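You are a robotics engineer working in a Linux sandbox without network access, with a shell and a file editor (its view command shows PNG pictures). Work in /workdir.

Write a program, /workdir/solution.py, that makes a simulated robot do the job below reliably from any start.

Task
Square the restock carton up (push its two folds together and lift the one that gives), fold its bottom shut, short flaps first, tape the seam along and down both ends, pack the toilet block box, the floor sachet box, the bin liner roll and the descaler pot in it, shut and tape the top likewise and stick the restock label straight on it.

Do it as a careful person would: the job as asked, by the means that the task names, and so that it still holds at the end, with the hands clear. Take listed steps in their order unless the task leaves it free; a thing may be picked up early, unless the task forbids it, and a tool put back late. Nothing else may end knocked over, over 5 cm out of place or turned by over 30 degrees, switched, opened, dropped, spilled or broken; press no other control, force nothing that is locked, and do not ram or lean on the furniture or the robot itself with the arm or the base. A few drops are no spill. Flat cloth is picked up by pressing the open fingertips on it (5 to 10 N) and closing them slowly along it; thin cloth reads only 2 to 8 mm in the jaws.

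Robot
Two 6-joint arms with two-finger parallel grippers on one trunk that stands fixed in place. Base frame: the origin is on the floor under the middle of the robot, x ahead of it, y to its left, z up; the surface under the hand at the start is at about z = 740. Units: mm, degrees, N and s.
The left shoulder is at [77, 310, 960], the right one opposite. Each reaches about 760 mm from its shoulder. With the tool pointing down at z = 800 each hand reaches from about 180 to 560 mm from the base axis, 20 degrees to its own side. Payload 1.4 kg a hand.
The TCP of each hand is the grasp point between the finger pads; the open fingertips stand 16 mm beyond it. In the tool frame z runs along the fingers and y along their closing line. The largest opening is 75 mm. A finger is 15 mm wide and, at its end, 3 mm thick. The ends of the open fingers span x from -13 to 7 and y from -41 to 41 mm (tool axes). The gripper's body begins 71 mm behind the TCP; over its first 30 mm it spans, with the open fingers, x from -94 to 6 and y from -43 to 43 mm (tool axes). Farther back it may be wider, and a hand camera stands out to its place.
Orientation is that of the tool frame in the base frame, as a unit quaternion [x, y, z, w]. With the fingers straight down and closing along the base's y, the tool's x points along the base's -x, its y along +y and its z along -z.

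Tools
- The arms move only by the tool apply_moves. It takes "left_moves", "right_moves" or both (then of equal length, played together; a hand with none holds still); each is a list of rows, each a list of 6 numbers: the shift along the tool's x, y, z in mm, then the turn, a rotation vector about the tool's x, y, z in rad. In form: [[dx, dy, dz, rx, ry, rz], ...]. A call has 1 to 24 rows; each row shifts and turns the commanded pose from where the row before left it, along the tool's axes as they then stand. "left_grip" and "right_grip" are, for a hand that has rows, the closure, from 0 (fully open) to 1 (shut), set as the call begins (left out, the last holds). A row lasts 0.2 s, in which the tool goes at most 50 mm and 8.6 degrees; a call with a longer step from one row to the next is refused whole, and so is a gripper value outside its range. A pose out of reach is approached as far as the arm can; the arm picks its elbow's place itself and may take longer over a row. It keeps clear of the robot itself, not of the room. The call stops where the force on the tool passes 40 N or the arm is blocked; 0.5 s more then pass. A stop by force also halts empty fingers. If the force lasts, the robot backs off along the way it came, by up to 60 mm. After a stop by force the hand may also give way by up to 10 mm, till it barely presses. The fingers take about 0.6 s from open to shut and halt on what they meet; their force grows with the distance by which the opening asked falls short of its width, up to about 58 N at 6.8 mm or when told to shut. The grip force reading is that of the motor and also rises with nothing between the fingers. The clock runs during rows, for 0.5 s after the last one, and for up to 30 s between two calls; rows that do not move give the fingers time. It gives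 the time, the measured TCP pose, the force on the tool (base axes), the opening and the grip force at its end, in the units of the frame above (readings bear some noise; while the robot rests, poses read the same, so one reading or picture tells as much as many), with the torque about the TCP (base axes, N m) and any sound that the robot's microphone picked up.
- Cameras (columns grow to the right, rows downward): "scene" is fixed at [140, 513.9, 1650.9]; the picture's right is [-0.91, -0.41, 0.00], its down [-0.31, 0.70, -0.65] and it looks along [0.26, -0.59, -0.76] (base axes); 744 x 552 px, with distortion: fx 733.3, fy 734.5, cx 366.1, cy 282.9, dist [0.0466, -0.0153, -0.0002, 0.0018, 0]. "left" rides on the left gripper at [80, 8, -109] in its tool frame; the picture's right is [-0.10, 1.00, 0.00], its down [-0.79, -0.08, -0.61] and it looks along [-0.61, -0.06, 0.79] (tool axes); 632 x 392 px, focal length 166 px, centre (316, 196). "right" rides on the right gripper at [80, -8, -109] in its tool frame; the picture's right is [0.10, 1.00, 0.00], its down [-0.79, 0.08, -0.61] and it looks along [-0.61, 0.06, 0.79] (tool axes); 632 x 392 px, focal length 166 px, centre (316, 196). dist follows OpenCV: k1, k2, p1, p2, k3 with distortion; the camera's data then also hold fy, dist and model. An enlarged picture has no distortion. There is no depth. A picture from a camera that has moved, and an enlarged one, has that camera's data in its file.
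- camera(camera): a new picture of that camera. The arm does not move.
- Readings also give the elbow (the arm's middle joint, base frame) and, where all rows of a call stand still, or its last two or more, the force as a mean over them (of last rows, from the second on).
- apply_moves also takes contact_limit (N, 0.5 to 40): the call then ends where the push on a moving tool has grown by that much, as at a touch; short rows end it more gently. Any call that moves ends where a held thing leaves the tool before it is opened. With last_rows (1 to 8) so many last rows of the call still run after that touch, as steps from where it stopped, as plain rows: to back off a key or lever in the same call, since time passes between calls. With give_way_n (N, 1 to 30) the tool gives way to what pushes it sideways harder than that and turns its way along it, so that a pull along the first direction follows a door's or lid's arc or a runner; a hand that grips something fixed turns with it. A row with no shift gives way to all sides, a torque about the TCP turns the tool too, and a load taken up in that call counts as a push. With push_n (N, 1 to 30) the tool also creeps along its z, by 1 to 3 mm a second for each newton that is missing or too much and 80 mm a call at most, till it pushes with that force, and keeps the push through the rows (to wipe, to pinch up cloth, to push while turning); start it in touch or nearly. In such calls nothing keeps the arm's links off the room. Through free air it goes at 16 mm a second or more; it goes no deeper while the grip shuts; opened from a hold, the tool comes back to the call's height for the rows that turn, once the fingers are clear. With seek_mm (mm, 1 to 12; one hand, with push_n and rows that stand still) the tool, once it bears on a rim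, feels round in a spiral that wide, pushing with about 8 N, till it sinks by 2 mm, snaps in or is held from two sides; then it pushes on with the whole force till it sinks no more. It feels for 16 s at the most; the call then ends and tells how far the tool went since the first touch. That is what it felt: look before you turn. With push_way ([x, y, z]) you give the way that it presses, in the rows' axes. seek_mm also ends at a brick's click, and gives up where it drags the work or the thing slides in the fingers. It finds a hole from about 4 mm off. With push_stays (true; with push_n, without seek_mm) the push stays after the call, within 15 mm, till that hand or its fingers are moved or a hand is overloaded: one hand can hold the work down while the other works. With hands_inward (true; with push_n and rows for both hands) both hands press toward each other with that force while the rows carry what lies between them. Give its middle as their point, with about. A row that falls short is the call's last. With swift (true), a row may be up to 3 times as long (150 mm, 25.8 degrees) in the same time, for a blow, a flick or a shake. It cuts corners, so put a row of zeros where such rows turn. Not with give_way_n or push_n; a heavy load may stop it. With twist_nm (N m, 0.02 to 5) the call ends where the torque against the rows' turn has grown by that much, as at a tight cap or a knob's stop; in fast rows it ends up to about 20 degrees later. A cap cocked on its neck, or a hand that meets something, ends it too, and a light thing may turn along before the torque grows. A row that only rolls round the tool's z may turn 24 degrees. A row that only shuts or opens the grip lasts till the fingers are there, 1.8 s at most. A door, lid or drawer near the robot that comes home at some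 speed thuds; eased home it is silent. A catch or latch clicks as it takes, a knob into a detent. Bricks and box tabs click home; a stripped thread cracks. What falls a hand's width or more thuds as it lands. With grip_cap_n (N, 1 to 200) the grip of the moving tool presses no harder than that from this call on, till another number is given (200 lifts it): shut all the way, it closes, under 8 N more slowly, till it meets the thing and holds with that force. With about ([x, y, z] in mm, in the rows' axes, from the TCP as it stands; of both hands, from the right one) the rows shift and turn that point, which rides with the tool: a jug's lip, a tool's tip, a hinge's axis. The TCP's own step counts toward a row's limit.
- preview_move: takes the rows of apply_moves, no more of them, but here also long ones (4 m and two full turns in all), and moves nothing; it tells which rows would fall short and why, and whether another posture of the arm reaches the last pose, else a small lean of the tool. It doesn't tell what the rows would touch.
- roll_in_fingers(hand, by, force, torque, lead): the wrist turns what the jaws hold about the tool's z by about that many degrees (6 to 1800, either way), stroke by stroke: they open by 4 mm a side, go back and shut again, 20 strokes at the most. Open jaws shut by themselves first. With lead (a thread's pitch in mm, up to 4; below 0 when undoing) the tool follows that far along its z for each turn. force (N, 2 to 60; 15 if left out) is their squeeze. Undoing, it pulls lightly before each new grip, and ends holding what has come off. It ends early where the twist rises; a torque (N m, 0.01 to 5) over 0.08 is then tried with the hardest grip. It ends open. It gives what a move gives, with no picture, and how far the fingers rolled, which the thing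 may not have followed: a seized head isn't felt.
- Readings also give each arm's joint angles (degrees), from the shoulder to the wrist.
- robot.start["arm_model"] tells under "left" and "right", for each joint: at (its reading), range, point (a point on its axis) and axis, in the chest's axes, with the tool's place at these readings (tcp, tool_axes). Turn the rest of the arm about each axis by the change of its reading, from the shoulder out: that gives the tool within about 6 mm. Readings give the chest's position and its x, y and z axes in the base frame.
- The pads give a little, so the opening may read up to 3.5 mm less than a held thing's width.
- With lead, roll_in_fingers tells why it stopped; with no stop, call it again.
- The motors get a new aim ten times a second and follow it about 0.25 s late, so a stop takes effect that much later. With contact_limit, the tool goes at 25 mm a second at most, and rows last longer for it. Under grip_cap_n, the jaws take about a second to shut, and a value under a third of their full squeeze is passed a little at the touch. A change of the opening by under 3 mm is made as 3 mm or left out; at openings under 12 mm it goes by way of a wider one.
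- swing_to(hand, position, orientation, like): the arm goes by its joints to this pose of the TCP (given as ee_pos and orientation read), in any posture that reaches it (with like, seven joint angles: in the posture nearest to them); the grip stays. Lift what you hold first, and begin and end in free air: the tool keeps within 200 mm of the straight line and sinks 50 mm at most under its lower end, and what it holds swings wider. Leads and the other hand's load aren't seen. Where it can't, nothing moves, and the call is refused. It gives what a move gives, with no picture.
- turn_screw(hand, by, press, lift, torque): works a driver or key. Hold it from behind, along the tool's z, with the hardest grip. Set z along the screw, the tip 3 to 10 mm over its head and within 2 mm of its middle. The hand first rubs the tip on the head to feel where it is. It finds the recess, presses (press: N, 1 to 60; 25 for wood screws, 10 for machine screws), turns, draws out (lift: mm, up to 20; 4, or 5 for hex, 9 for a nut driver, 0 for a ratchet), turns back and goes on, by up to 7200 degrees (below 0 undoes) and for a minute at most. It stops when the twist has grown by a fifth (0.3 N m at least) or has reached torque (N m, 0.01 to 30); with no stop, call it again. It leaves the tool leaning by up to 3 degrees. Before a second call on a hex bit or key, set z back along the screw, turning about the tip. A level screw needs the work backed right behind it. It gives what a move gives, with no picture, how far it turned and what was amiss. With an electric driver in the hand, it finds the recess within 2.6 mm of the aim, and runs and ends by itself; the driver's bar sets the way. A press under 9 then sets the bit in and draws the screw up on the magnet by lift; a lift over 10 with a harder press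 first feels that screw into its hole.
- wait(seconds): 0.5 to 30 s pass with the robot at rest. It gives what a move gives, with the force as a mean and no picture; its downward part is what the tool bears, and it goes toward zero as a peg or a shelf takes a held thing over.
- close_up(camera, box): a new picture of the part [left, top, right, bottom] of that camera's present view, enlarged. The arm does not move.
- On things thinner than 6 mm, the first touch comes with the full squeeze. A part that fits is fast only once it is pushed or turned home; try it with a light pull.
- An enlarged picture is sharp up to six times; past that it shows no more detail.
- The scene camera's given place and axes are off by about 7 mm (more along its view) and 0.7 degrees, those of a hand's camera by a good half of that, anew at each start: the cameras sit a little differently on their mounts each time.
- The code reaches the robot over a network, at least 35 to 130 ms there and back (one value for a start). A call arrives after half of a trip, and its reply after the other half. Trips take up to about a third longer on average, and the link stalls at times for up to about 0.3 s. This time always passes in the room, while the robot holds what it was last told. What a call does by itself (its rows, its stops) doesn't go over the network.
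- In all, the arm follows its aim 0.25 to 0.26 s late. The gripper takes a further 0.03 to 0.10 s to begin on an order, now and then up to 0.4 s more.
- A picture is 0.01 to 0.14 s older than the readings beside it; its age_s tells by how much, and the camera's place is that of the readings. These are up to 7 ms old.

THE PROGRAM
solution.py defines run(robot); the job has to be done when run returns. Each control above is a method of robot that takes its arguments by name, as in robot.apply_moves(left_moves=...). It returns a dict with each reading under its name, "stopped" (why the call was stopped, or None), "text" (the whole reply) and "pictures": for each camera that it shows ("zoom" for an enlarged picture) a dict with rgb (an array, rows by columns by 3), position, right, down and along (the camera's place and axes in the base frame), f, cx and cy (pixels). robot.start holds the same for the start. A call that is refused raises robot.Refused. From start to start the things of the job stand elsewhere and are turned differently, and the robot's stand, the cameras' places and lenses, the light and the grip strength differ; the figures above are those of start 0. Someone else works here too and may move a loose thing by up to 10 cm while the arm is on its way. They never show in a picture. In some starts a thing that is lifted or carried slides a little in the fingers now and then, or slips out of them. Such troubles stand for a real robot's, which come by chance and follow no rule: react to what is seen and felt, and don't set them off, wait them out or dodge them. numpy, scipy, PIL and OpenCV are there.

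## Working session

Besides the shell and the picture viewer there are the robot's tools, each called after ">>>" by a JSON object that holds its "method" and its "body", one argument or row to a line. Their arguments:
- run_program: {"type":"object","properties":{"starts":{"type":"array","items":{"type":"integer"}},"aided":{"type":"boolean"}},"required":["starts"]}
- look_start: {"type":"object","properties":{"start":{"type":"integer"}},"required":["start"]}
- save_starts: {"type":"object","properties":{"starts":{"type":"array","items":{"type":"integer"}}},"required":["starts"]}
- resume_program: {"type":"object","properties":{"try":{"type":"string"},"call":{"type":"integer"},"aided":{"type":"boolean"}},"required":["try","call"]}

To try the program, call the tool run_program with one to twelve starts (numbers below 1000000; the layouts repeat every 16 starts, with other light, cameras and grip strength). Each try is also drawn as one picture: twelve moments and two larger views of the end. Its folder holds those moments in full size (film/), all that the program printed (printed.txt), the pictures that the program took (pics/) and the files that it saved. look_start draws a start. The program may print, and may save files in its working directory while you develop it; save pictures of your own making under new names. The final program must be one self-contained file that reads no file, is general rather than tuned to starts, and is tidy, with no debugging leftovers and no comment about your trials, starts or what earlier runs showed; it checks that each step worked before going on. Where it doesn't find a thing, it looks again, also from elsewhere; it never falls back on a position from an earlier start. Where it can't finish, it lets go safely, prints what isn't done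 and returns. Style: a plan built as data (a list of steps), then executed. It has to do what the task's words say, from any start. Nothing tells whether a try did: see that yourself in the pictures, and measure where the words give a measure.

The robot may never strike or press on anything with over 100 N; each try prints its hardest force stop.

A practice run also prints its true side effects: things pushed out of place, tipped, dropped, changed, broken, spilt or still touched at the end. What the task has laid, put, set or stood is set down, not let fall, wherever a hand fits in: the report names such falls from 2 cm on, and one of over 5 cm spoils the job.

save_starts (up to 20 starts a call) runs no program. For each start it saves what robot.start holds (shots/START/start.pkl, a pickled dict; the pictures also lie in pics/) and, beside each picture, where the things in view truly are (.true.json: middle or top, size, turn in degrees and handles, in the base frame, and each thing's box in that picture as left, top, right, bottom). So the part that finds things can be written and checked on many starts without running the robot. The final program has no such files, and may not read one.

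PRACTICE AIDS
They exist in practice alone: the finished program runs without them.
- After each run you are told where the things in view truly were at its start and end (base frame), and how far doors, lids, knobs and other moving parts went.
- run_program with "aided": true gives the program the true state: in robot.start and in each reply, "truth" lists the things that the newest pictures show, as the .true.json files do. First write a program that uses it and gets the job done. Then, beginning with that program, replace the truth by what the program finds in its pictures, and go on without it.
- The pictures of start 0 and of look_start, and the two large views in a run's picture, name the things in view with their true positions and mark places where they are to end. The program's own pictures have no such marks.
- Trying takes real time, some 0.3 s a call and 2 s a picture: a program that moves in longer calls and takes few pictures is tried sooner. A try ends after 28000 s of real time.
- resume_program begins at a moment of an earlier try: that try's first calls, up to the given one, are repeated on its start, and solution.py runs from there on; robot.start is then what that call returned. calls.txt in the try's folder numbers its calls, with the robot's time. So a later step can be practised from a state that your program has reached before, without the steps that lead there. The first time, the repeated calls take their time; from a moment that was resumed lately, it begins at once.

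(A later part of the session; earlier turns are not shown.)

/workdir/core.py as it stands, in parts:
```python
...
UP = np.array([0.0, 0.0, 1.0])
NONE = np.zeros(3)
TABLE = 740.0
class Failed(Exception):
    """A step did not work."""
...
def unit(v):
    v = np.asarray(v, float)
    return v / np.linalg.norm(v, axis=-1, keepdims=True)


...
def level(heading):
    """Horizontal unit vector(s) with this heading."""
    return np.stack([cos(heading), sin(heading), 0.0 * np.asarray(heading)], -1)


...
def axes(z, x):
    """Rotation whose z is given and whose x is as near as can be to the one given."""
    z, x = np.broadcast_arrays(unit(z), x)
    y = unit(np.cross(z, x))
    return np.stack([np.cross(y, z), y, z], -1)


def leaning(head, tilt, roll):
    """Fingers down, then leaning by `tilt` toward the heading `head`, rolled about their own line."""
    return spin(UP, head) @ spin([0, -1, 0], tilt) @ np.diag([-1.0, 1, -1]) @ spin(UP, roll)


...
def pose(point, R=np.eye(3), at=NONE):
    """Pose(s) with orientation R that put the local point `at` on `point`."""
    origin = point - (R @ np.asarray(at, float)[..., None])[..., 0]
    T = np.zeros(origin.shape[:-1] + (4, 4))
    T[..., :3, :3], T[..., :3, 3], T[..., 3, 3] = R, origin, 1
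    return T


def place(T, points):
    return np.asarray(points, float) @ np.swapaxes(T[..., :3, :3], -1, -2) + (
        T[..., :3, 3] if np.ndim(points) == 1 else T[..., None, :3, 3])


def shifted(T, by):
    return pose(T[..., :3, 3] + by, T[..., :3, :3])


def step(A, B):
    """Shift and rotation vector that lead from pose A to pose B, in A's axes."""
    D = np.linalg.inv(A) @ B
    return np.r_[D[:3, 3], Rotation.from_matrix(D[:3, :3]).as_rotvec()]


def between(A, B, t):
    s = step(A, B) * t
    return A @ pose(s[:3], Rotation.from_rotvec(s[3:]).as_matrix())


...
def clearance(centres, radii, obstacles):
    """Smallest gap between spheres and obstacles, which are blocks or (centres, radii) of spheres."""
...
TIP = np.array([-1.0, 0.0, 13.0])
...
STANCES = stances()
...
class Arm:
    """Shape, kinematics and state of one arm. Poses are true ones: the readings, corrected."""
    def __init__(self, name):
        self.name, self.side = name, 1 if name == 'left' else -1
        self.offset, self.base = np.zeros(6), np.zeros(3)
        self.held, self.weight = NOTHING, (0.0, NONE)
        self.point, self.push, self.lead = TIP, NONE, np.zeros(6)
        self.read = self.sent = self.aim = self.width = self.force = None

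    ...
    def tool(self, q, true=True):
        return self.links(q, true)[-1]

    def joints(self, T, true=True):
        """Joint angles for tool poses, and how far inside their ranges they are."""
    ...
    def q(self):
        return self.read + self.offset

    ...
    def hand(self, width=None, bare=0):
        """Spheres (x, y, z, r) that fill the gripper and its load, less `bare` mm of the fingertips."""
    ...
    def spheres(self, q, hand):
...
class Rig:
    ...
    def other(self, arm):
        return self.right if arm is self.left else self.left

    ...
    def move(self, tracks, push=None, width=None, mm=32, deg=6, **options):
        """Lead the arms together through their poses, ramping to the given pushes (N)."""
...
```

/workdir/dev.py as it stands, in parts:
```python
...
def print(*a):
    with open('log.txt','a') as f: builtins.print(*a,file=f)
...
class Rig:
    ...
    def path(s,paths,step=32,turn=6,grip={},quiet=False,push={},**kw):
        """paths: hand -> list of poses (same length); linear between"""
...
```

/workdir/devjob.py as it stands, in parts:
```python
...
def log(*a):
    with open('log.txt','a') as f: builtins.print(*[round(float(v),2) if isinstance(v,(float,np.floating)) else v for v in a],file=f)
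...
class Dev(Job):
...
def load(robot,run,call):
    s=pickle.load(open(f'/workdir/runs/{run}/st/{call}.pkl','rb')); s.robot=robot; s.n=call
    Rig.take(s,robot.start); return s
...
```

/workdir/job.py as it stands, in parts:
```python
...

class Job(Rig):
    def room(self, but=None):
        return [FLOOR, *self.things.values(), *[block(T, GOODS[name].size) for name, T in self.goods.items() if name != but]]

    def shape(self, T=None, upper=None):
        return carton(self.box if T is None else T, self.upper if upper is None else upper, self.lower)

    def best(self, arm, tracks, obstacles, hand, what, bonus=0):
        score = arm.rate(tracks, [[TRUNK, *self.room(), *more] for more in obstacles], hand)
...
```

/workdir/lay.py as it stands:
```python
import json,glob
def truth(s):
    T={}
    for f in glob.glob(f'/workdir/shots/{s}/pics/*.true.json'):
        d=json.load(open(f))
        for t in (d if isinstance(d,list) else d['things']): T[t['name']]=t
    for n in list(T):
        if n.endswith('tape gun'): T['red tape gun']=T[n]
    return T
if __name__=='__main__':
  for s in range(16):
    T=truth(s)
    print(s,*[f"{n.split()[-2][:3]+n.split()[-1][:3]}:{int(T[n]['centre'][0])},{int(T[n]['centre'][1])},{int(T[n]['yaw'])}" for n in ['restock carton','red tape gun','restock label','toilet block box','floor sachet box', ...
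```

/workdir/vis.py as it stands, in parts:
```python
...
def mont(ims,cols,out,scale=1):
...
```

View /workdir/start0/pics/000_scene.png

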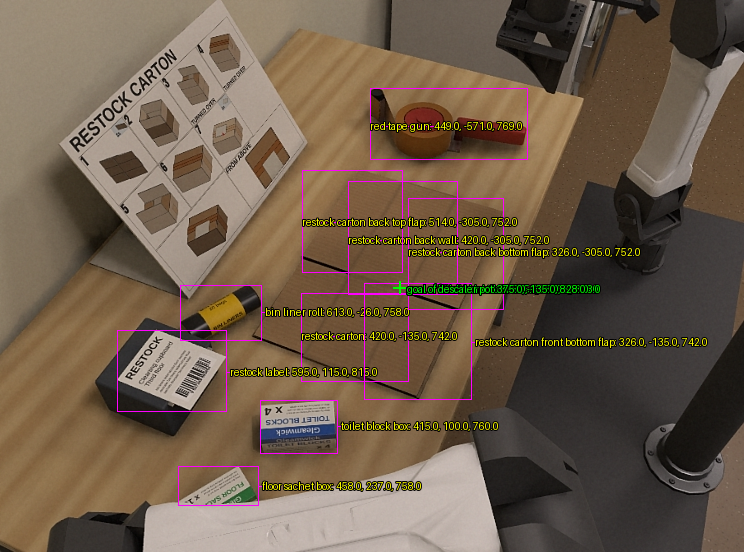

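```bash
cd /workdir && python3 - <<'E'
import pickle,numpy as np
np.set_printoptions(precision=2,suppress=True,linewidth=200)
data,truth=pickle.load(open('runs/006_start0/calib.pkl','rb'))
print(len(data))
for x in data[:6]:
    print(x[0],x[1],[None if p is None else (p['rgb'].shape,{k:v for k,v in p.items() if k!='rgb'}) for p in x[3:5]])
    print()
R,c,X=pickle.load(open('runs/006_start0/true.pkl','rb'))[:3]
print(len(X)); h,e=np.histogram(X[:,2],np.arange(725,830,2.5)); print(dict(zip(e.tolist(),h.tolist())))
from lay import truth
for s in range(16):
    T=truth(s); print(s,[(n,T[n]['centre'][2]) for n in T if n.endswith(('gun','label','carton'))])
E
cat fit1.py | head -60
```

```text
57
scene None [((552, 744, 3), {'position': array([ 140. ,  513.9, 1650.9]), 'right': array([-0.91, -0.41,  0.  ]), 'down': array([-0.31,  0.7 , -0.65]), 'along': array([ 0.26, -0.59, -0.76]), 'f': 733.3, 'cx': 366.1, 'cy': 282.9, 'fy': 734.5, 'dist': array([ 0.05, -0.02, -0.  ,  0.  ,  0.  ]), 'model': 'radial', 'age_s': 0.084}), None]

scene None [((552, 744, 3), {'position': array([ 140. ,  513.9, 1650.9]), 'right': array([-0.91, -0.41,  0.  ]), 'down': array([-0.31,  0.7 , -0.65]), 'along': array([ 0.26, -0.59, -0.76]), 'f': 1654.3, 'cx': 613.5, 'cy': 571.0, 'age_s': 0.088}), None]

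scene None [((552, 744, 3), {'position': array([ 140. ,  513.9, 1650.9]), 'right': array([-0.91, -0.41,  0.  ]), 'down': array([-0.31,  0.7 , -0.65]), 'along': array([ 0.26, -0.59, -0.76]), 'f': 1339.5, 'cx': 524.5, 'cy': 63.5, 'age_s': 0.071}), None]

scene None [((552, 744, 3), {'position': array([ 140. ,  513.9, 1650.9]), 'right': array([-0.91, -0.41,  0.  ]), 'down': array([-0.31,  0.7 , -0.65]), 'along': array([ 0.26, -0.59, -0.76]), 'f': 1590.6, 'cx': 316.6, 'cy': 295.9, 'age_s': 0.121}), None]

scene None [((552, 744, 3), {'position': array([ 140. ,  513.9, 1650.9]), 'right': array([-0.91, -0.41,  0.  ]), 'down': array([-0.31,  0.7 , -0.65]), 'along': array([ 0.26, -0.59, -0.76]), 'f': 1859.8, 'cx': 168.5, 'cy': 631.7, 'age_s': 0.114}), None]

left [28.8 -0.4 93.1 66.5 97.5 58.2] [((392, 632, 3), {'position': array([ 233.6,   97.5, 1112.7]), 'right': array([-0.39,  0.9 , -0.21]), 'down': array([0.44, 0.38, 0.81]), 'along': array([ 0.81,  0.22, -0.54]), 'f': 165.8, 'cx': 316.0, 'cy': 196.0, 'age_s': 0.037}), ((392, 632, 3), {'position': array([ 233.6,   97.5, 1112.7]), 'right': array([-0.39,  0.9 , -0.21]), 'down': array([0.44, 0.38, 0.81]), 'along': array([ 0.81,  0.22, -0.54]), 'f': 331.6, 'cx': 316.0, 'cy': 292.0, 'age_s': 0.02})]

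2370
{725.0: 3, 727.5: 3, 730.0: 2, 732.5: 8, 735.0: 15, 737.5: 35, 740.0: 40, 742.5: 39, 745.0: 36, 747.5: 23, 750.0: 31, 752.5: 38, 755.0: 41, 757.5: 20, 760.0: 34, 762.5: 27, 765.0: 34, 767.5: 26, 770.0: 40, 772.5: 51, 775.0: 93, 777.5: 36, 780.0: 126, 782.5: 22, 785.0: 6, 787.5: 19, 790.0: 22, 792.5: 22, 795.0: 12, 797.5: 9, 800.0: 13, 802.5: 10, 805.0: 15, 807.5: 17, 810.0: 33, 812.5: 253, 815.0: 142, 817.5: 43, 820.0: 32, 822.5: 22, 825.0: 34}
0 [('restock carton', 742.0), ('restock label', 815.0), ('red tape gun', 769.0)]
1 [('restock carton', 742.0), ('restock label', 815.0)]
2 [('restock carton', 742.0), ('restock label', 815.0)]
3 [('restock carton', 742.0), ('restock label', 815.0)]
4 [('restock carton', 742.0), ('restock label', 815.0)]
5 [('restock carton', 742.0), ('restock label', 815.0)]
6 [('restock carton', 742.0), ('restock label', 815.0)]
7 [('restock carton', 742.0), ('restock label', 815.0)]
8 [('restock carton', 742.0), ('restock label', 815.0)]
9 [('restock carton', 742.0), ('restock label', 815.0)]
10 [('restock carton', 742.0), ('restock label', 815.0)]
11 [('restock label', 815.0)]
12 [('restock label', 815.0)]
13 [('restock label', 815.0)]
14 [('restock carton', 742.0), ('restock label', 815.0)]
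15 [('restock carton', 742.0), ('restock label', 815.0)]
from ba import *
def fkv(h,q,geo=None):
    """vectorised true fk; returns R,p and joint axes/points"""
    s=SIDE[h]; n=len(q); R=np.tile(np.eye(3),(n,1,1)); p=np.tile([60,300.*s,960],(n,1)); ax=[];pt=[]
    ang=np.radians(np.stack([-s*q[:,0],q[:,1],q[:,2]-A2,q[:,3]+A2,s*(q[:,4]-90),-s*q[:,5]],1))
    axes=np.array([[0,0,1],[0,1,0],[0,1,0],[0,1,0],[-1,0,0],[0,0,1.]]); offs=np.array([[20,0,0],[0,0,L1],[0,0,L2],[0,0,L3],[0,0,0],[OX,0,L4]])
    for i in range(6):
        if geo is not None: R=R@Rot.from_rotvec(np.radians(geo[i,3:])).as_matrix()
        ax.append(R@axes[i]); pt.append(p)
        R=R@Rot.from_rotvec(ang[:,i:i+1]*axes[i]).as_matrix(); p=p+R@(offs[i]+(0 if geo is None else geo[i,:3]))
    return R,p,np.stack(ax,1),np.stack(pt,1)
def gtorque(h,q):
    R,p,ax,pt=fkv(h,q); ms=[(1.2,(pt[:,1]+pt[:,2])/2,1),(.9,(pt[:,2]+pt[:,3])/2,2),(.45,pt[:,4],3),(.9,pt[:,4]+R[:,:,2]*70,5)]
    return np.stack([sum(m*9.81*np.cross((c-pt[:,i])/1000,-UP)[:,None,:]@ax[:,i,:,None] for m,c,k in ms if k>=i)[:,0,0] for i in range(6)],1)
if __name__=='__main__':
  for s in sys.argv[1:]:
    D,obs,X=pickle.load(open(f'runs/{s}/tracks.pkl','rb')); Rf,cf,Xf,S,sd=pickle.load(open(f'runs/{s}/free.pkl','rb')); sd=sd.reshape(-1,6)
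    idx={h:[i for i,d in enumerate(D) if d[0]==h and (obs[:,0]==i).sum()>200] for h in SIDE}
    for model in ['o','oc','ocg','ocgb','ocgs','ocgG','ocgbsG']:
        def res(p,out=False):
            o=[]; Rw=Rot.from_rotvec(np.radians(p[3:6])).as_matrix(); pr=[p[:3]/50,p[3:6]/5,p[6:7]/5]
            for n,h in enumerate(SIDE):
                a=p[7+n*72:7+(n+1)*72]; I=idx[h]; q=np.array([D[i][1] for i in I]); qc=np.array([D[i][5] for i in I]); t=gtorque(h,q)
                R0,p0,_,_=fkv(h,q); Rc=np.array([D[i][3] for i in I]); cc=np.array([D[i][4] for i in I])
                Rm=Rot.from_matrix(R0.transpose(0,2,1)@Rc).mean().as_matrix(); cm=np.einsum('nji,nj->ni',R0,cc-p0).mean(0)
                qq=q+a[:6]+('g' in model)*a[12:18]*t+('b' in model)*a[18:24]*np.tanh(t/.1)+('s' in model)*a[24:30]*(q-q.mean(0))/57.3+('s' in model)*a[30:36]*np.tanh((qc-q)/.2)
                R1,p1,_,_=fkv(h,qq,a[36:].reshape(6,6)*('G' in model)); c=('c' in model)*a[6:12]
                Rp=Rw@R1@Rot.from_rotvec(np.radians(c[3:])).as_matrix()@Rm; cp=((p1+R1@(cm+c[:3]))-[400,0,800])@Rw.T*(1+p[6]/100)+[400,0,800]+p[:3]
                o.append(np.hstack([cp-cf[I],np.degrees(Rot.from_matrix(Rp@Rf[I].transpose(0,2,1)).as_rotvec())]))
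                pr.append(a/np.r_[[5]*6,[4]*3,[.5]*3,[1]*6,[1]*6,[2]*6,[.5]*6,[3,3,3,1,1,1]*6])
            if out: return np.vstack(o)
            return np.r_[(np.vstack(o)/[1,1,1,.15,.15,.15]).ravel(),np.concatenate(pr)]
        r=least_squares(res,np.zeros(7+144),loss='soft_l1',f_scale=2,max_nfev=15); e=res(r.x,True)
        print(s,model,'med',np.median(abs(e),0),'rms',np.sqrt((e**2).mean(0)),'world',r.x[:7])
        if model in('ocg','ocgb','ocgs'):
            for n in range(2): a=r.x[7+n*72:]; print('    off',a[:6],'cam',a[6:12],'g',a[12:18],*(['b',a[18:24]] if 'b' in model else ['s',a[24:36]] if 's' in model else []))
```

```bash
cd /workdir && python3 - <<'E'
s=open('core.py').read()
s=s.replace("""        self.offset, self.base = np.zeros(6), np.zeros(3)
""","""        self.offset, self.base, self.lens = np.zeros(6), np.zeros(3), np.eye(4)
""")
s=s.replace('''def between(A, B, t):
    s = step(A, B) * t
    return A @ pose(s[:3], Rotation.from_rotvec(s[3:]).as_matrix())
''','''def motion(steps):
    """Pose(s) for a shift and a rotation vector."""
    return pose(steps[..., :3], Rotation.from_rotvec(steps[..., 3:]).as_matrix())


def between(A, B, t):
    return A @ motion(step(A, B) * t)
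''')
open('core.py','w').write(s)
E
cat > sight.py <<'E'
from core import *
# ---------------------------------------------------------------- pictures and self-calibration

ARM_DOUBT = np.r_[[3.0] * 6, [12] * 3, [3] * 3, [0.006] * 3]    # joint zeros, shoulder, camera mount
VIEW_DOUBT = np.r_[[0.4] * 3, [0.0025] * 3]                     # play in the joints
LABEL_HEIGHT = TABLE + 75


class View:
    """A picture from a hand's camera. It follows the arm's calibration."""

    def __init__(self, picture, arm, arms):
        self.arm, self.read, self.rgb, self.f = arm, arm.read, picture['rgb'], picture['f']
        self.middle = np.array([picture['cx'], picture['cy']]) - 0.5
        given = pose(np.array(picture['position']), axes(picture['along'], picture['right']))
        self.mount = np.linalg.inv(arm.tool(arm.read, true=False)) @ given
        self.open = self.past(arms)

    @property
    def T(self):
        return self.arm.tool(self.read + self.arm.offset) @ self.arm.lens @ self.mount

    def past(self, arms):
        """Mask of the pixels that no part of the robot covers."""
        height, width = self.rgb.shape[:2]
        rays = unit(self.rays(np.dstack(np.meshgrid(np.arange(2, width, 4), np.arange(2, height, 4)))))
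        covered = np.zeros(rays.shape[:2], bool)
        for arm in arms:
            centres, radii = arm.spheres(arm.q, arm.hand())
            centres, radii = place(np.linalg.inv(self.T), centres), radii + (4 if arm is self.arm else 20)
            far = np.linalg.norm(centres, axis=1)
            ahead = far > radii + 25
            covered |= (rays @ centres[ahead].T > np.sqrt(far[ahead] ** 2 - radii[ahead] ** 2)).any(-1)
        covered = ndimage.binary_dilation(covered, iterations=2)
        return cv2.resize(np.uint8(~covered), (width, height), interpolation=cv2.INTER_NEAREST)

    def rays(self, pixels):
        return np.concatenate([(pixels - self.middle) / self.f, np.ones_like(pixels[..., :1])], -1)

    def pixels(self, points):
        T = self.T
        local = (points - T[:3, 3]) @ T[:3, :3]
        return (self.middle + self.f * local[..., :2] / local[..., 2:].clip(1e-3)).clip(-999, 9999)

    def drape(self, surface, *layers):
        """Layers of this picture as they lie on a grid of points."""
        where = self.pixels(surface).astype(np.float32)
        return [cv2.remap(layer, where, None, cv2.INTER_LINEAR) for layer in layers]


def surfaces():
    """Grids of points near which print can be expected: just over the table, and on a slope behind it."""
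    x, y = np.mgrid[860:200:-1.2, 480:-560:-1.2]
    yield np.dstack([x, y, 0 * x + TABLE + 35])
    rise, turn = np.mgrid[380:0:-1.2, 40:-110:-0.1]
    yield level(turn) * (690 + 0.48 * rise[..., None]) + UP * (TABLE + 0.88 * rise[..., None])


def features(view, surface):
    """Pixels, rough places and descriptors of the marks that a view shows when draped over a surface."""
    grey, known = view.drape(surface, cv2.cvtColor(view.rgb, cv2.COLOR_RGB2GRAY), view.open)
    keys, looks = cv2.SIFT_create(1200, contrastThreshold=0.02).detectAndCompute(grey, cv2.erode(known, np.ones((9, 9))))
    if len(keys) < 8:
        return np.zeros((0, 2)), np.zeros((0, 3)), np.zeros((0, 128))
    cells = np.array([key.pt[::-1] for key in keys]).T
    places = np.stack([ndimage.map_coordinates(surface[..., k], cells, order=1) for k in range(3)], -1)
    return view.pixels(places), places, np.sqrt(looks / looks.sum(1, keepdims=True))


def matches(one, other):
    """Pairs of features that look alike and agree, plane by plane, with a homography."""
    if not len(one[0]) or not len(other[0]):
        return
    alike = one[2] @ other[2].T * (spatial.distance.cdist(one[1], other[1]) < 160)
    second, first = -np.sort(-alike, axis=1)[:, 1::-1].T
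    b = alike.argmax(1)
    a = np.flatnonzero((1 - first < 0.52 * (1 - second)) & (alike.argmax(0)[b] == np.arange(len(b))))
    while len(a) >= 7:
        agree = cv2.findHomography(one[0][a], other[0][b[a]], cv2.RANSAC, 2.0)[1].ravel() > 0
        if agree.sum() < 7:
            break
        yield from zip(a[agree], b[a[agree]])
        a = a[~agree]


def sightings(views):
    """For each sighting of a mark that three views or more show: view, mark and pixel; and the marks' rough places."""
    found, pairs = [], []
    for surface in surfaces():
        batch = [features(view, surface) for view in views]
        firsts = sum(len(f[0]) for f in found) + np.cumsum([0] + [len(f[0]) for f in batch])
        pairs += [(firsts[i] + a, firsts[k] + b) for i in range(len(views)) for k in range(i)
                  for a, b in matches(batch[i], batch[k])]
        found += batch
    if len(pairs) < 300:
        raise Failed('too few marks are in view to calibrate the arms')
    pixels, places = (np.concatenate([f[k] for f in found]) for k in (0, 1))
    seen_in = np.concatenate([np.full(len(f[0]), k % len(views)) for k, f in enumerate(found)])
    links = sparse.coo_matrix((np.ones(len(pairs)), np.transpose(pairs)), (len(pixels),) * 2)
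    marks = sparse.csgraph.connected_components(links, directed=False)[1]
    kept = np.bincount(marks)[marks] >= 3
    _, first, marks = np.unique(marks[kept], return_index=True, return_inverse=True)
    return seen_in[kept], marks, pixels[kept], places[kept][first]


def calibrate(arms, views):
    """Find each arm's joint zeros, shoulder place and camera mount, so that all views agree on where the
    marks in them lie (bundle adjustment). Returns the median miss in pixels."""
    seen_in, marks, pixels, places = sightings(views)
    owner = np.array([arms.index(view.arm) for view in views])
    reads, mounts, middles, focals = (np.array([getattr(view, name) for view in views])
                                      for name in ('read', 'mount', 'middle', 'f'))
    for arm in arms:
        arm.base = NONE

    def cameras(own):
        errors = own[:, :15] * ARM_DOUBT
        tools = np.array([arm.tool(reads + errors[:, :6]) for arm in arms])[owner, np.arange(len(views))]
        T = shifted(tools, errors[:, 6:9]) @ motion(errors[:, 9:]) @ mounts @ motion(own[:, 15:] * VIEW_DOUBT)
        return np.linalg.inv(T)[seen_in]

    def misses(T, moved):
        local = (T[:, :3, :3] @ (places + 100 * moved)[marks, :, None])[..., 0] + T[:, :3, 3]
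        return middles[seen_in] + focals[seen_in, None] * local[:, :2] / local[:, 2:].clip(30) - pixels

    of_view = np.c_[15 * owner[:, None] + np.arange(15), 30 + np.arange(6 * len(views)).reshape(-1, 6)]
    of_mark = 30 + 6 * len(views) + np.arange(places.size).reshape(-1, 3)
    columns = np.repeat(np.c_[of_view[seen_in], of_mark[marks]], 2, axis=0)
    x = np.zeros(of_mark.max() + 1)
    for scale in np.r_[np.geomspace(40, 0.7, 10), [0.7] * 6]:
        own, moved = x[of_view], x[of_mark]
        T = cameras(own)
        miss = misses(T, moved)
        nudged = [misses(cameras(own + e), moved) for e in 1e-4 * np.eye(21)] + [misses(T, moved + e) for e in 1e-4 * np.eye(3)]
        weight = 1 / np.sqrt(scale ** 2 + (miss ** 2).sum(1, keepdims=True))
        slopes = np.stack([(n - miss) * weight / 1e-4 for n in nudged], -1)
        J = sparse.csr_matrix((slopes.ravel(), columns.ravel(), np.arange(len(columns) + 1) * 24), (len(columns), len(x)))
        order = np.arange(len(x))[::-1]
        normal = (J.T @ J + sparse.identity(len(x))).tocsc()[order][:, order]
        x -= sparse.linalg.spsolve(normal, (J.T @ (miss * weight).ravel() + x)[order], permc_spec='NATURAL')[order]
    heights = (places + 100 * x[of_mark])[:, 2]
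    trials = LABEL_HEIGHT + np.arange(-22, 22, 0.25)
    label = trials[np.exp(-(heights[:, None] - trials) ** 2 / 3).sum(0).argmax()]
    for arm, errors in zip(arms, x[:30].reshape(2, 15) * ARM_DOUBT):
        arm.offset, arm.base, arm.lens = errors[:6], errors[6:9] + UP * (LABEL_HEIGHT - label), motion(errors[9:])
    return np.median(np.linalg.norm(miss, axis=1))
E
cat > c1.py <<'E'
import pickle,time,sys
from sight import *
from vis import mont
np.set_printoptions(precision=2,suppress=True,linewidth=200)
OFF0={'left':np.array([-.65,.2,.6,1.85,-2.05,-4.75]),'right':np.array([.1,.05,-.45,-4.85,.35,-1.6])}
BASE0={'left':np.array([10.3,-1,3.2]),'right':np.array([-20.5,1.9,1.])}
data,_=pickle.load(open(f'runs/006_start{sys.argv[1]}/calib.pkl','rb'))
data=[d for d in data if d[0]!='scene']
def run(idx,k):
    arms=(Arm('left'),Arm('right')); views=[]
    for a in arms:
        for d in [[d for d in data if d[0]==a.name][i] for i in idx]:
            a.read=a.joints(d[2],true=False)[0]; a.width=75
            views.append(View(d[k],a,[a]))
    t=time.time(); m=calibrate(arms,views); print('k',k,len(idx),'miss',m.round(2),'t',round(time.time()-t,1))
    rs=np.random.default_rng(0); P=rs.uniform([300,-300,750],[550,100,950],(400,3)); T=pose(P,STANCES[rs.integers(len(STANCES),size=400)],TIP); A=[];B=[]
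    for a in arms:
        ref=Arm(a.name); ref.offset,ref.base=OFF0[a.name],BASE0[a.name]; q,room=ref.joints(T); q=q[room>5]
        A.append(place(ref.tool(q),TIP)); B.append(place(a.tool(q-ref.offset+a.offset),TIP))
        print('  ',a.offset,a.base,step(np.eye(4),a.lens)*[1,1,1,57,57,57])
    A,B=np.concatenate(A),np.concatenate(B); d=B-A; c=A-A.mean(0); w=(c[:,0]*d[:,1]-c[:,1]*d[:,0]).sum()/(c[:,:2]**2).sum()
    print('   mean',d.mean(0),'rms',(d-d.mean(0)-w*np.cross(UP,c)).std(0))
    return views
for k in (3,4):
    for idx in (range(0,26,3),range(1,26,3)): v=run(idx,k)
mont([np.where(x.open[...,None]>0,x.rgb,x.rgb//2+np.uint8([0,90,0])) for x in v[:9]],3,'v/a.png',.7)
E
python3 c1.py 0
```

```text
k 3 9 miss 0.2 t 4.2
   [-1.17  0.46  0.25  2.37 -1.98 -4.34] [12.2   7.75  3.27] [-1.97 -2.73 -6.18  0.28 -0.04  0.08]
   [ 0.8   0.99 -0.82 -4.74  0.31 -1.58] [-15.16   7.65   8.17] [ 2.13 -1.29 -9.85  0.18 -0.53 -0.01]
   mean [ 4.14 11.32  0.18] rms [1.51 0.91 1.98]
k 3 9 miss 0.2 t 4.0
   [-1.29  0.24  0.55  1.8  -2.13 -4.58] [13.77  8.83  2.66] [-1.48 -3.72 -4.76  0.35 -0.02  0.1 ]
   [ 0.72  0.    0.25 -5.19  0.32 -1.79] [-10.4   11.13   6.29] [ 2.06 -0.82 -9.45  0.09 -0.46 -0.02]
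   mean [ 6.71 12.91  1.08] rms [1.23 0.84 1.67]
k 4 9 miss 0.21 t 3.4
   [-1.65  0.4   0.1   2.5  -2.01 -4.46] [20.89  3.41  1.09] [-1.3  -2.65 -6.69  0.28 -0.12  0.08]
   [ 1.23  0.57 -0.63 -4.84  0.54 -1.61] [-2.69  4.37  5.43] [ 2.28 -1.21 -9.87  0.01 -0.5  -0.01]
   mean [15.92  9.98 -0.63] rms [1.98 0.55 2.15]
k 4 9 miss 0.2 t 3.2
   [-0.75  0.5   0.17  1.96 -2.21 -4.6 ] [28.75 -0.08  2.61] [-1.41 -3.77 -5.36  0.21  0.06  0.1 ]
   [-0.02  0.35  0.04 -5.23  0.31 -1.84] [-2.4   2.28  8.66] [ 2.24 -1.16 -9.82  0.09 -0.37 -0.01]
   mean [18.21 -0.43  1.19] rms [1.54 1.03 2.46]
```

```bash
cd /workdir && cat > c2.py <<'E'
from sight import *
np.set_printoptions(precision=2,suppress=True,linewidth=200)
OFF0={'left':np.array([-.65,.2,.6,1.85,-2.05,-4.75]),'right':np.array([.1,.05,-.45,-4.85,.35,-1.6])}
BASE0={'left':np.array([10.3,-1,3.2]),'right':np.array([-20.5,1.9,1.])}
for n in OFF0:
    a=Arm(n); a.base=BASE0[n]
    for p in ([267,455,1004],[300,300,900],[350,300,850],[400,300,800],[400,200,800],[300,300,800],[400,100,900]):
        q=a.joints(pose(np.multiply(p,[1,a.side,1]),leaning(0,0,0)),true=False)[0]; print(n,p,(a.tool(q+OFF0[n])-a.tool(q,true=False))[:3,3])
rs=np.random.default_rng(1); a=Arm('left'); a.width=40; hand=a.hand()
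MOUNT=pose([80,8,-109],axes([-.605,-.06,.794],[-.098,.995,0]))
def safe(q):
    c,r=a.spheres(q,hand); return (c[...,2]-r>865).all(-1)&(np.hypot(c[...,0],c[...,1])+r<600).all(-1)&(c[...,1]-r>55).all(-1)&(clearance(c[:,5:],r[5:],[TRUNK])>40)&(c[:,11:,0].min(-1)>170)
Q=rs.uniform(LOW+12,HIGH-12,(600000,6)); Q[:,0]=rs.uniform(-40,70,len(Q)); Q[:,1]=rs.uniform(-50,60,len(Q))
T=a.tool(Q)@MOUNT
M=rs.uniform([450,-350,780],[750,250,850],(40,3)); M=np.r_[M,M*[1,-1,1]]
keep=(unit([600,0,800]-T[:,:3,3])*T[:,:3,2]).sum(-1)>.7; Q,T=Q[keep],T[keep]
L=np.einsum('nji,nmj->nmi',T[:,:3,:3],M[None]-T[:,None,:3,3]); uv=166*L[...,:2]/L[...,2:].clip(1)
vis=((abs(uv[...,0])<300)&(abs(uv[...,1])<185)&~((abs(uv[...,0])<70+.6*uv[...,1].clip(0))&(uv[...,1]>-25))).mean(1)
keep=(vis>.8)&(T[:,2,3]>1000)&(T[:,0,3]>250); Q=Q[keep]; Q=Q[safe(Q)]; Q=Q[np.abs(a.joints(a.tool(Q))[0]-Q).max(1)<1]; Q=Q[a.joints(a.tool(Q))[1]>10]; print(len(Q),Q.min(0),Q.max(0))
SD=np.r_[ARM_DOUBT,[100]*3,[.2]*3,.2]
def cam(q,p):
    e=p*SD; T=shifted(a.tool(q+e[:6]),e[6:9])@motion(e[9:15])@MOUNT
    T=pose(T[:,:3,3]*(1+e[21]),T[:,:3,:3]); return T
def jac(Q):
    T0=cam(Q,np.zeros(22)); J=[]
    for e in np.eye(22)*1e-4:
        D=np.linalg.inv(T0)@cam(Q,e); J.append(np.c_[D[:,:3,3]/.7,D[:,2,1]/.003,D[:,0,2]/.003,D[:,1,0]/.003]/1e-4)
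    return np.stack(J,-1)
J=jac(Q); I=J.transpose(0,2,1)@J
P=rs.uniform([300,-150,750],[550,250,950],(1500,3)); W,room=a.joints(pose(P,STANCES[rs.integers(len(STANCES),size=1500)],TIP)); W=W[room>5]
G=np.stack([(place(a.tool(W+(e*SD)[:6]),TIP)+(e*SD)[6:9]-place(a.tool(W),TIP))/1e-4 for e in np.eye(22)*1e-4],-1).reshape(-1,22)
G[:,21]=-(place(a.tool(W),TIP)*SD[21]*0).ravel(); GG=G.T@G/len(G)
for n in (8,10,12):
    S=list(rs.integers(len(Q),size=n))
    for it in range(4*n):
        S.pop(0); H=np.eye(22)+I[S].sum(0); c=np.einsum('nij,ji->n',np.linalg.inv(H+I),GG); S.append(c.argmin())
    print(n,'rms',np.sqrt(c.min()))
    import itertools
    D=np.linalg.norm((Q[S][:,None]-Q[S])*SWEEP,axis=-1)
    for i in range(n):
        for k in range(n):
            c_,r_=a.spheres(np.linspace(Q[S[i]],Q[S[k]],15),hand)
            if not((c_[...,2]-r_>850).all() and (np.hypot(c_[...,0],c_[...,1])+r_<610).all() and (c_[...,1]-r_>45).all()): D[i,k]+=5000
    best=None
    for t in range(300):
        o=list(rs.permutation(n)); f=lambda o: D[o[:-1],o[1:]].sum()+np.linalg.norm((Q[S[o[0]]]-[-31,5,94,80,90,-31])*SWEEP)
        for _ in range(200):
            i,k=sorted(rs.integers(n+1,size=2)); o2=o[:i]+o[i:k][::-1]+o[k:]
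            if f(o2)<f(o): o=o2
        if best is None or f(o)<best[0]: best=(f(o),o)
    print(best[0]); q=Q[S][best[1]]; print(q.round().astype(int).tolist()); print((a.tool(q)@MOUNT)[:,:3,3].round().tolist())
E
python3 c2.py
```

```text
left [267, 455, 1004] [ 3.45 -5.35  0.67]
left [300, 300, 900] [-0.86 -0.7   2.06]
left [350, 300, 850] [-1.4  -0.14  2.04]
left [400, 300, 800] [-1.77  0.43  1.98]
left [400, 200, 800] [-1.69  3.68  2.27]
left [300, 300, 800] [-2.13 -0.71  2.63]
left [400, 100, 900] [0.41 6.07 1.99]
right [267, 455, 1004] [ -1.83 -11.46   0.51]
right [300, 300, 900] [ 2.48  0.11 -0.38]
right [350, 300, 850] [ 2.72  0.2  -0.54]
right [400, 300, 800] [ 2.82  0.28 -0.67]
right [400, 200, 800] [ 2.09  6.17 -0.62]
right [300, 300, 800] [ 3.1   0.11 -0.8 ]
right [400, 100, 900] [-0.4  10.79 -0.14]
1398 [ -39.54  -49.33   42.05  -75.7    14.18 -105.92] [ 55.22  29.88 162.46  75.87 155.82 105.82]
8 rms 0.9214656908943345
3908.331599888493
[[-31, -14, 50, 47, 29, -100], [-31, -14, 50, 47, 29, -100], [-13, 6, 46, 56, 20, 103], [27, 22, 92, 60, 122, -99], [-3, 30, 105, 75, 25, 72], [18, -12, 145, -22, 69, 64], [-10, -15, 160, -61, 56, -62], [43, -25, 161, 19, 127, -88]]
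[[266.0, 437.0, 1508.0], [266.0, 437.0, 1508.0], [261.0, 250.0, 1449.0], [478.0, 237.0, 1106.0], [396.0, 217.0, 1088.0], [254.0, 109.0, 1002.0], [375.0, 416.0, 1017.0], [258.0, 299.0, 1025.0]]
10 rms 0.8244099045537641
4187.4272972168255
[[-31, -14, 50, 47, 29, -100], [-31, -14, 50, 47, 29, -100], [-13, 6, 46, 56, 20, 103], [26, 21, 85, 47, 107, 45], [27, 22, 92, 60, 122, -99], [41, -8, 150, 13, 155, -96], [43, -25, 161, 19, 127, -88], [4, 0, 152, -64, 69, -71], [-33, -44, 156, -18, 50, -46], [10, -2, 148, 20, 30, 105]]
[[266.0, 437.0, 1508.0], [266.0, 437.0, 1508.0], [261.0, 250.0, 1449.0], [350.0, 90.0, 1022.0], [478.0, 237.0, 1106.0], [276.0, 248.0, 1085.0], [258.0, 299.0, 1025.0], [424.0, 367.0, 1006.0], [258.0, 471.0, 1020.0], [256.0, 151.0, 1063.0]]
12 rms 0.7543421901359085
4187.427297216825
[[-31, -14, 50, 47, 29, -100], [-31, -14, 50, 47, 29, -100], [-31, -14, 50, 47, 29, -100], [-13, 6, 46, 56, 20, 103], [26, 21, 85, 47, 107, 45], [27, 22, 92, 60, 122, -99], [41, -8, 150, 13, 155, -96], [43, -25, 161, 19, 127, -88], [4, 0, 152, -64, 69, -71], [4, 0, 152, -64, 69, -71], [-33, -44, 156, -18, 50, -46], [10, -2, 148, 20, 30, 105]]
[[266.0, 437.0, 1508.0], [266.0, 437.0, 1508.0], [266.0, 437.0, 1508.0], [261.0, 250.0, 1449.0], [350.0, 90.0, 1022.0], [478.0, 237.0, 1106.0], [276.0, 248.0, 1085.0], [258.0, 299.0, 1025.0], [424.0, 367.0, 1006.0], [424.0, 367.0, 1006.0], [258.0, 471.0, 1020.0], [256.0, 151.0, 1063.0]]
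```

View /workdir/v/a.png

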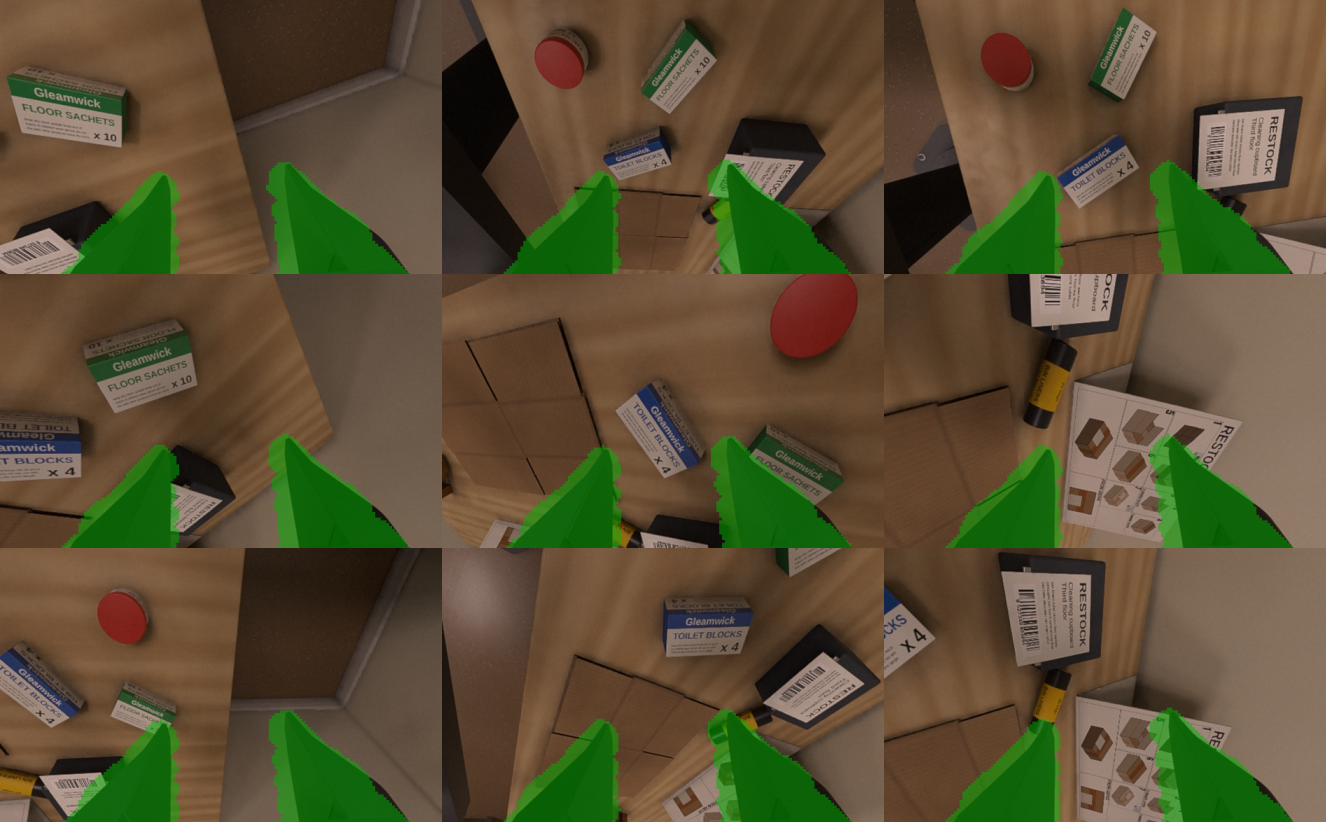

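```bash
cd /workdir && sed -i 's/(T\[:,2,3\]>1000)&/(T[:,2,3]>1010)\&(T[:,2,3]<1230)\&(T[:,1,3]<430)\&/; s/for n in (8,10,12):/for n in (9,10):/; s/S.append(c.argmin())/c[(np.linalg.norm((Q[:,None]-Q[S])*SWEEP,axis=-1)<200).any(1)]=99; S.append(c.argmin())/; s/(600000,6)/(1200000,6)/' c2.py && python3 c2.py | tail -9
```

```text
1941 [ -39.9   -49.94   41.72  -74.94   14.04 -105.91] [ 56.23  32.97 162.98  75.99 149.17 105.88]
9 rms 1.0887656598552335
3798.434256185273
[[-6, -8, 81, 66, 103, -36], [-6, -30, 93, 56, 67, -61], [-15, -42, 152, -3, 62, -52], [-37, 3, 153, 21, 17, 97], [16, -3, 140, -37, 61, 76], [45, -25, 159, 21, 119, -93], [24, 24, 91, 58, 97, -99], [23, 33, 55, 63, 97, 19], [11, 26, 42, 74, 48, 34]]
[[252.0, 411.0, 1205.0], [253.0, 401.0, 1222.0], [275.0, 422.0, 1011.0], [271.0, 343.0, 1051.0], [290.0, 99.0, 1035.0], [274.0, 277.0, 1019.0], [493.0, 246.0, 1043.0], [389.0, 134.0, 1074.0], [341.0, 157.0, 1219.0]]
10 rms 1.0463235095567074
3600.02485939744
[[-23, -5, 70, 70, 55, -30], [-6, -30, 93, 56, 67, -61], [-15, -40, 138, 42, 43, -77], [-7, -44, 158, -10, 74, -60], [52, -21, 159, 20, 131, -96], [28, 8, 128, 16, 110, -106], [24, 24, 91, 58, 97, -99], [21, 20, 49, 72, 87, 43], [17, -12, 107, 15, 74, 94], [6, 1, 152, 7, 26, 106]]
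[[266.0, 411.0, 1193.0], [253.0, 401.0, 1222.0], [254.0, 398.0, 1015.0], [274.0, 419.0, 1013.0], [265.0, 247.0, 1038.0], [427.0, 253.0, 1029.0], [493.0, 246.0, 1043.0], [332.0, 109.0, 1195.0], [312.0, 82.0, 1226.0], [258.0, 174.0, 1053.0]]
```

```bash
cd /workdir && python3 - <<'E'
s=open('sight.py').read()
s=s.replace("ARM_DOUBT = np.r_[[3.0] * 6, [12] * 3, [3] * 3, [0.006] * 3]    # joint zeros, shoulder, camera mount",
"ARM_DOUBT = np.r_[[3.0] * 6, [4] * 3, 3, 2.5, 5, [0.006] * 3]   # joint zeros, fingertips, camera mount")
s=s.replace('''    for arm in arms:
        arm.base = NONE

    def cameras(own):
        errors = own[:, :15] * ARM_DOUBT
        tools = np.array([arm.tool(reads + errors[:, :6]) for arm in arms])[owner, np.arange(len(views))]
        T = shifted(tools, errors[:, 6:9]) @ motion(errors[:, 9:]) @ mounts @ motion(own[:, 15:] * VIEW_DOUBT)
        return np.linalg.inv(T)[seen_in]
''','''
    def base(arm, errors):
        return errors[..., 6:9] + (arm.tool(MIDWAY, False) - arm.tool(MIDWAY + errors[..., :6], False))[..., :3, 3]

    def cameras(own):
        errors = own[:, :15] * ARM_DOUBT
        tools = np.array([shifted(arm.tool(reads + errors[:, :6], False), base(arm, errors)) for arm in arms])
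        T = tools[owner, np.arange(len(views))] @ motion(errors[:, 9:]) @ mounts @ motion(own[:, 15:] * VIEW_DOUBT)
        return np.linalg.inv(T)[seen_in]
''')
s=s.replace("arm.offset, arm.base, arm.lens = errors[:6], errors[6:9] + UP * (LABEL_HEIGHT - label), motion(errors[9:])",
"arm.offset, arm.base, arm.lens = errors[:6], base(arm, errors) + UP * (LABEL_HEIGHT - label), motion(errors[9:])")
s=s.replace("LABEL_HEIGHT = TABLE + 75\n","""LABEL_HEIGHT = TABLE + 75
MIDWAY = np.array([0.0, 21, 120, 39, 90, 0])                    # a posture in the middle of an arm's space
SURVEY = np.array([(-30, 0, 92, 72, 95, -10), (-23, -5, 70, 70, 55, -30), (-6, -30, 93, 56, 67, -61),
                   (-15, -40, 138, 42, 43, -77), (-7, -44, 158, -10, 74, -60), (52, -21, 159, 20, 131, -96),
                   (28, 8, 128, 16, 110, -106), (24, 24, 91, 58, 97, -99), (21, 20, 49, 72, 87, 43),
                   (17, -12, 107, 15, 74, 94), (6, 1, 152, 7, 26, 106)], float)
""")
s+='''

class Sight(Rig):
    """The robot with its hand cameras."""

    def snap(self, arm, box=(0, 0, 632, 392)):
        reply = self.take(self.robot.close_up(camera=arm.name, box=[int(side) for side in box]))
        return View(reply['pictures']['zoom'], arm, self.arms)

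    def survey(self):
        """Picture the table from many postures, high over it, and calibrate the arms by these views."""
        views = []
        for q in SURVEY:
            tracks = {arm: arm.tool(np.linspace(arm.joints(arm.aim)[0], q, 13)[1:]) for arm in self.arms}
            self.move(tracks, width=dict.fromkeys(self.arms, 0), mm=45, deg=8)
            self.take(self.robot.wait(seconds=0.5))
            views += [self.snap(arm) for arm in self.arms]
        return views
'''
open('sight.py','w').write(s)
s=open('carton.py').read().replace('from core import *','from sight import *'); open('carton.py','w').write(s)
s=open('job.py').read().replace('class Job(Rig)','class Job(Sight)'); open('job.py','w').write(s)
from core import *
a=Arm('left'); print(a.joints(pose([330,300,860],leaning(0,0,0)))); print(a.tool(np.array([-30, 0, 92, 72, 95, -10.])).round(2))
E
python3 c1.py 0 | head -4
cat > solution.py <<'E'
import sys; sys.path.insert(0,'/workdir')
from devjob import *
@guard
def run(robot):
    j=Dev(robot); j.started=True; T={}
    take=j.take
    def tk(r):
        for t in r.get('truth',[]): T.setdefault(t['name'],[]).append(t)
        return take(r)
    j.take=tk
    views=j.survey(); log('t',j.t)
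    pickle.dump((j.arms,views,T),open('survey.pkl','wb'))
    log(calibrate(j.arms,views))
    for a in j.arms: log(np.round(a.offset,2).tolist(),a.base,step(np.eye(4),a.lens)*[1,1,1,57,57,57])
E
```

```text
(array([ -0.        ,  15.23804595, 115.51597302,  49.24598103,
        90.        ,  -0.        ]), np.float64(38.75401897060255))
[[-9.10000e-01 -3.70000e-01  1.90000e-01  3.00950e+02]
 [-3.30000e-01  9.20000e-01  2.10000e-01  4.64690e+02]
 [-2.60000e-01  1.30000e-01 -9.60000e-01  1.03378e+03]
 [ 0.00000e+00  0.00000e+00  0.00000e+00  1.00000e+00]]
k 3 9 miss 0.2 t 4.4
   [-0.9   0.4   0.26  2.4  -1.97 -4.31] [11.42  3.34  2.71] [-1.9  -2.7  -6.58  0.28 -0.03  0.12]
   [ 0.5   1.05 -0.82 -4.83  0.3  -1.64] [-19.29   3.78   8.35] [  2.2   -1.11 -10.28   0.18  -0.52   0.02]
   mean [1.38 5.34 0.01] rms [1.66 0.84 1.98]
```

```bash
cd /workdir && sed -i 's/MIDWAY = np.array(\[0.0, 21, 120, 39, 90, 0\]) /MIDWAY = np.array([0.0, 15, 116, 49, 90, 0]) /' sight.py && grep -n MIDWAY sight.py | head -1
```

```text
7:MIDWAY = np.array([0.0, 15, 116, 49, 90, 0])                    # a posture in the middle of an arm's space
```

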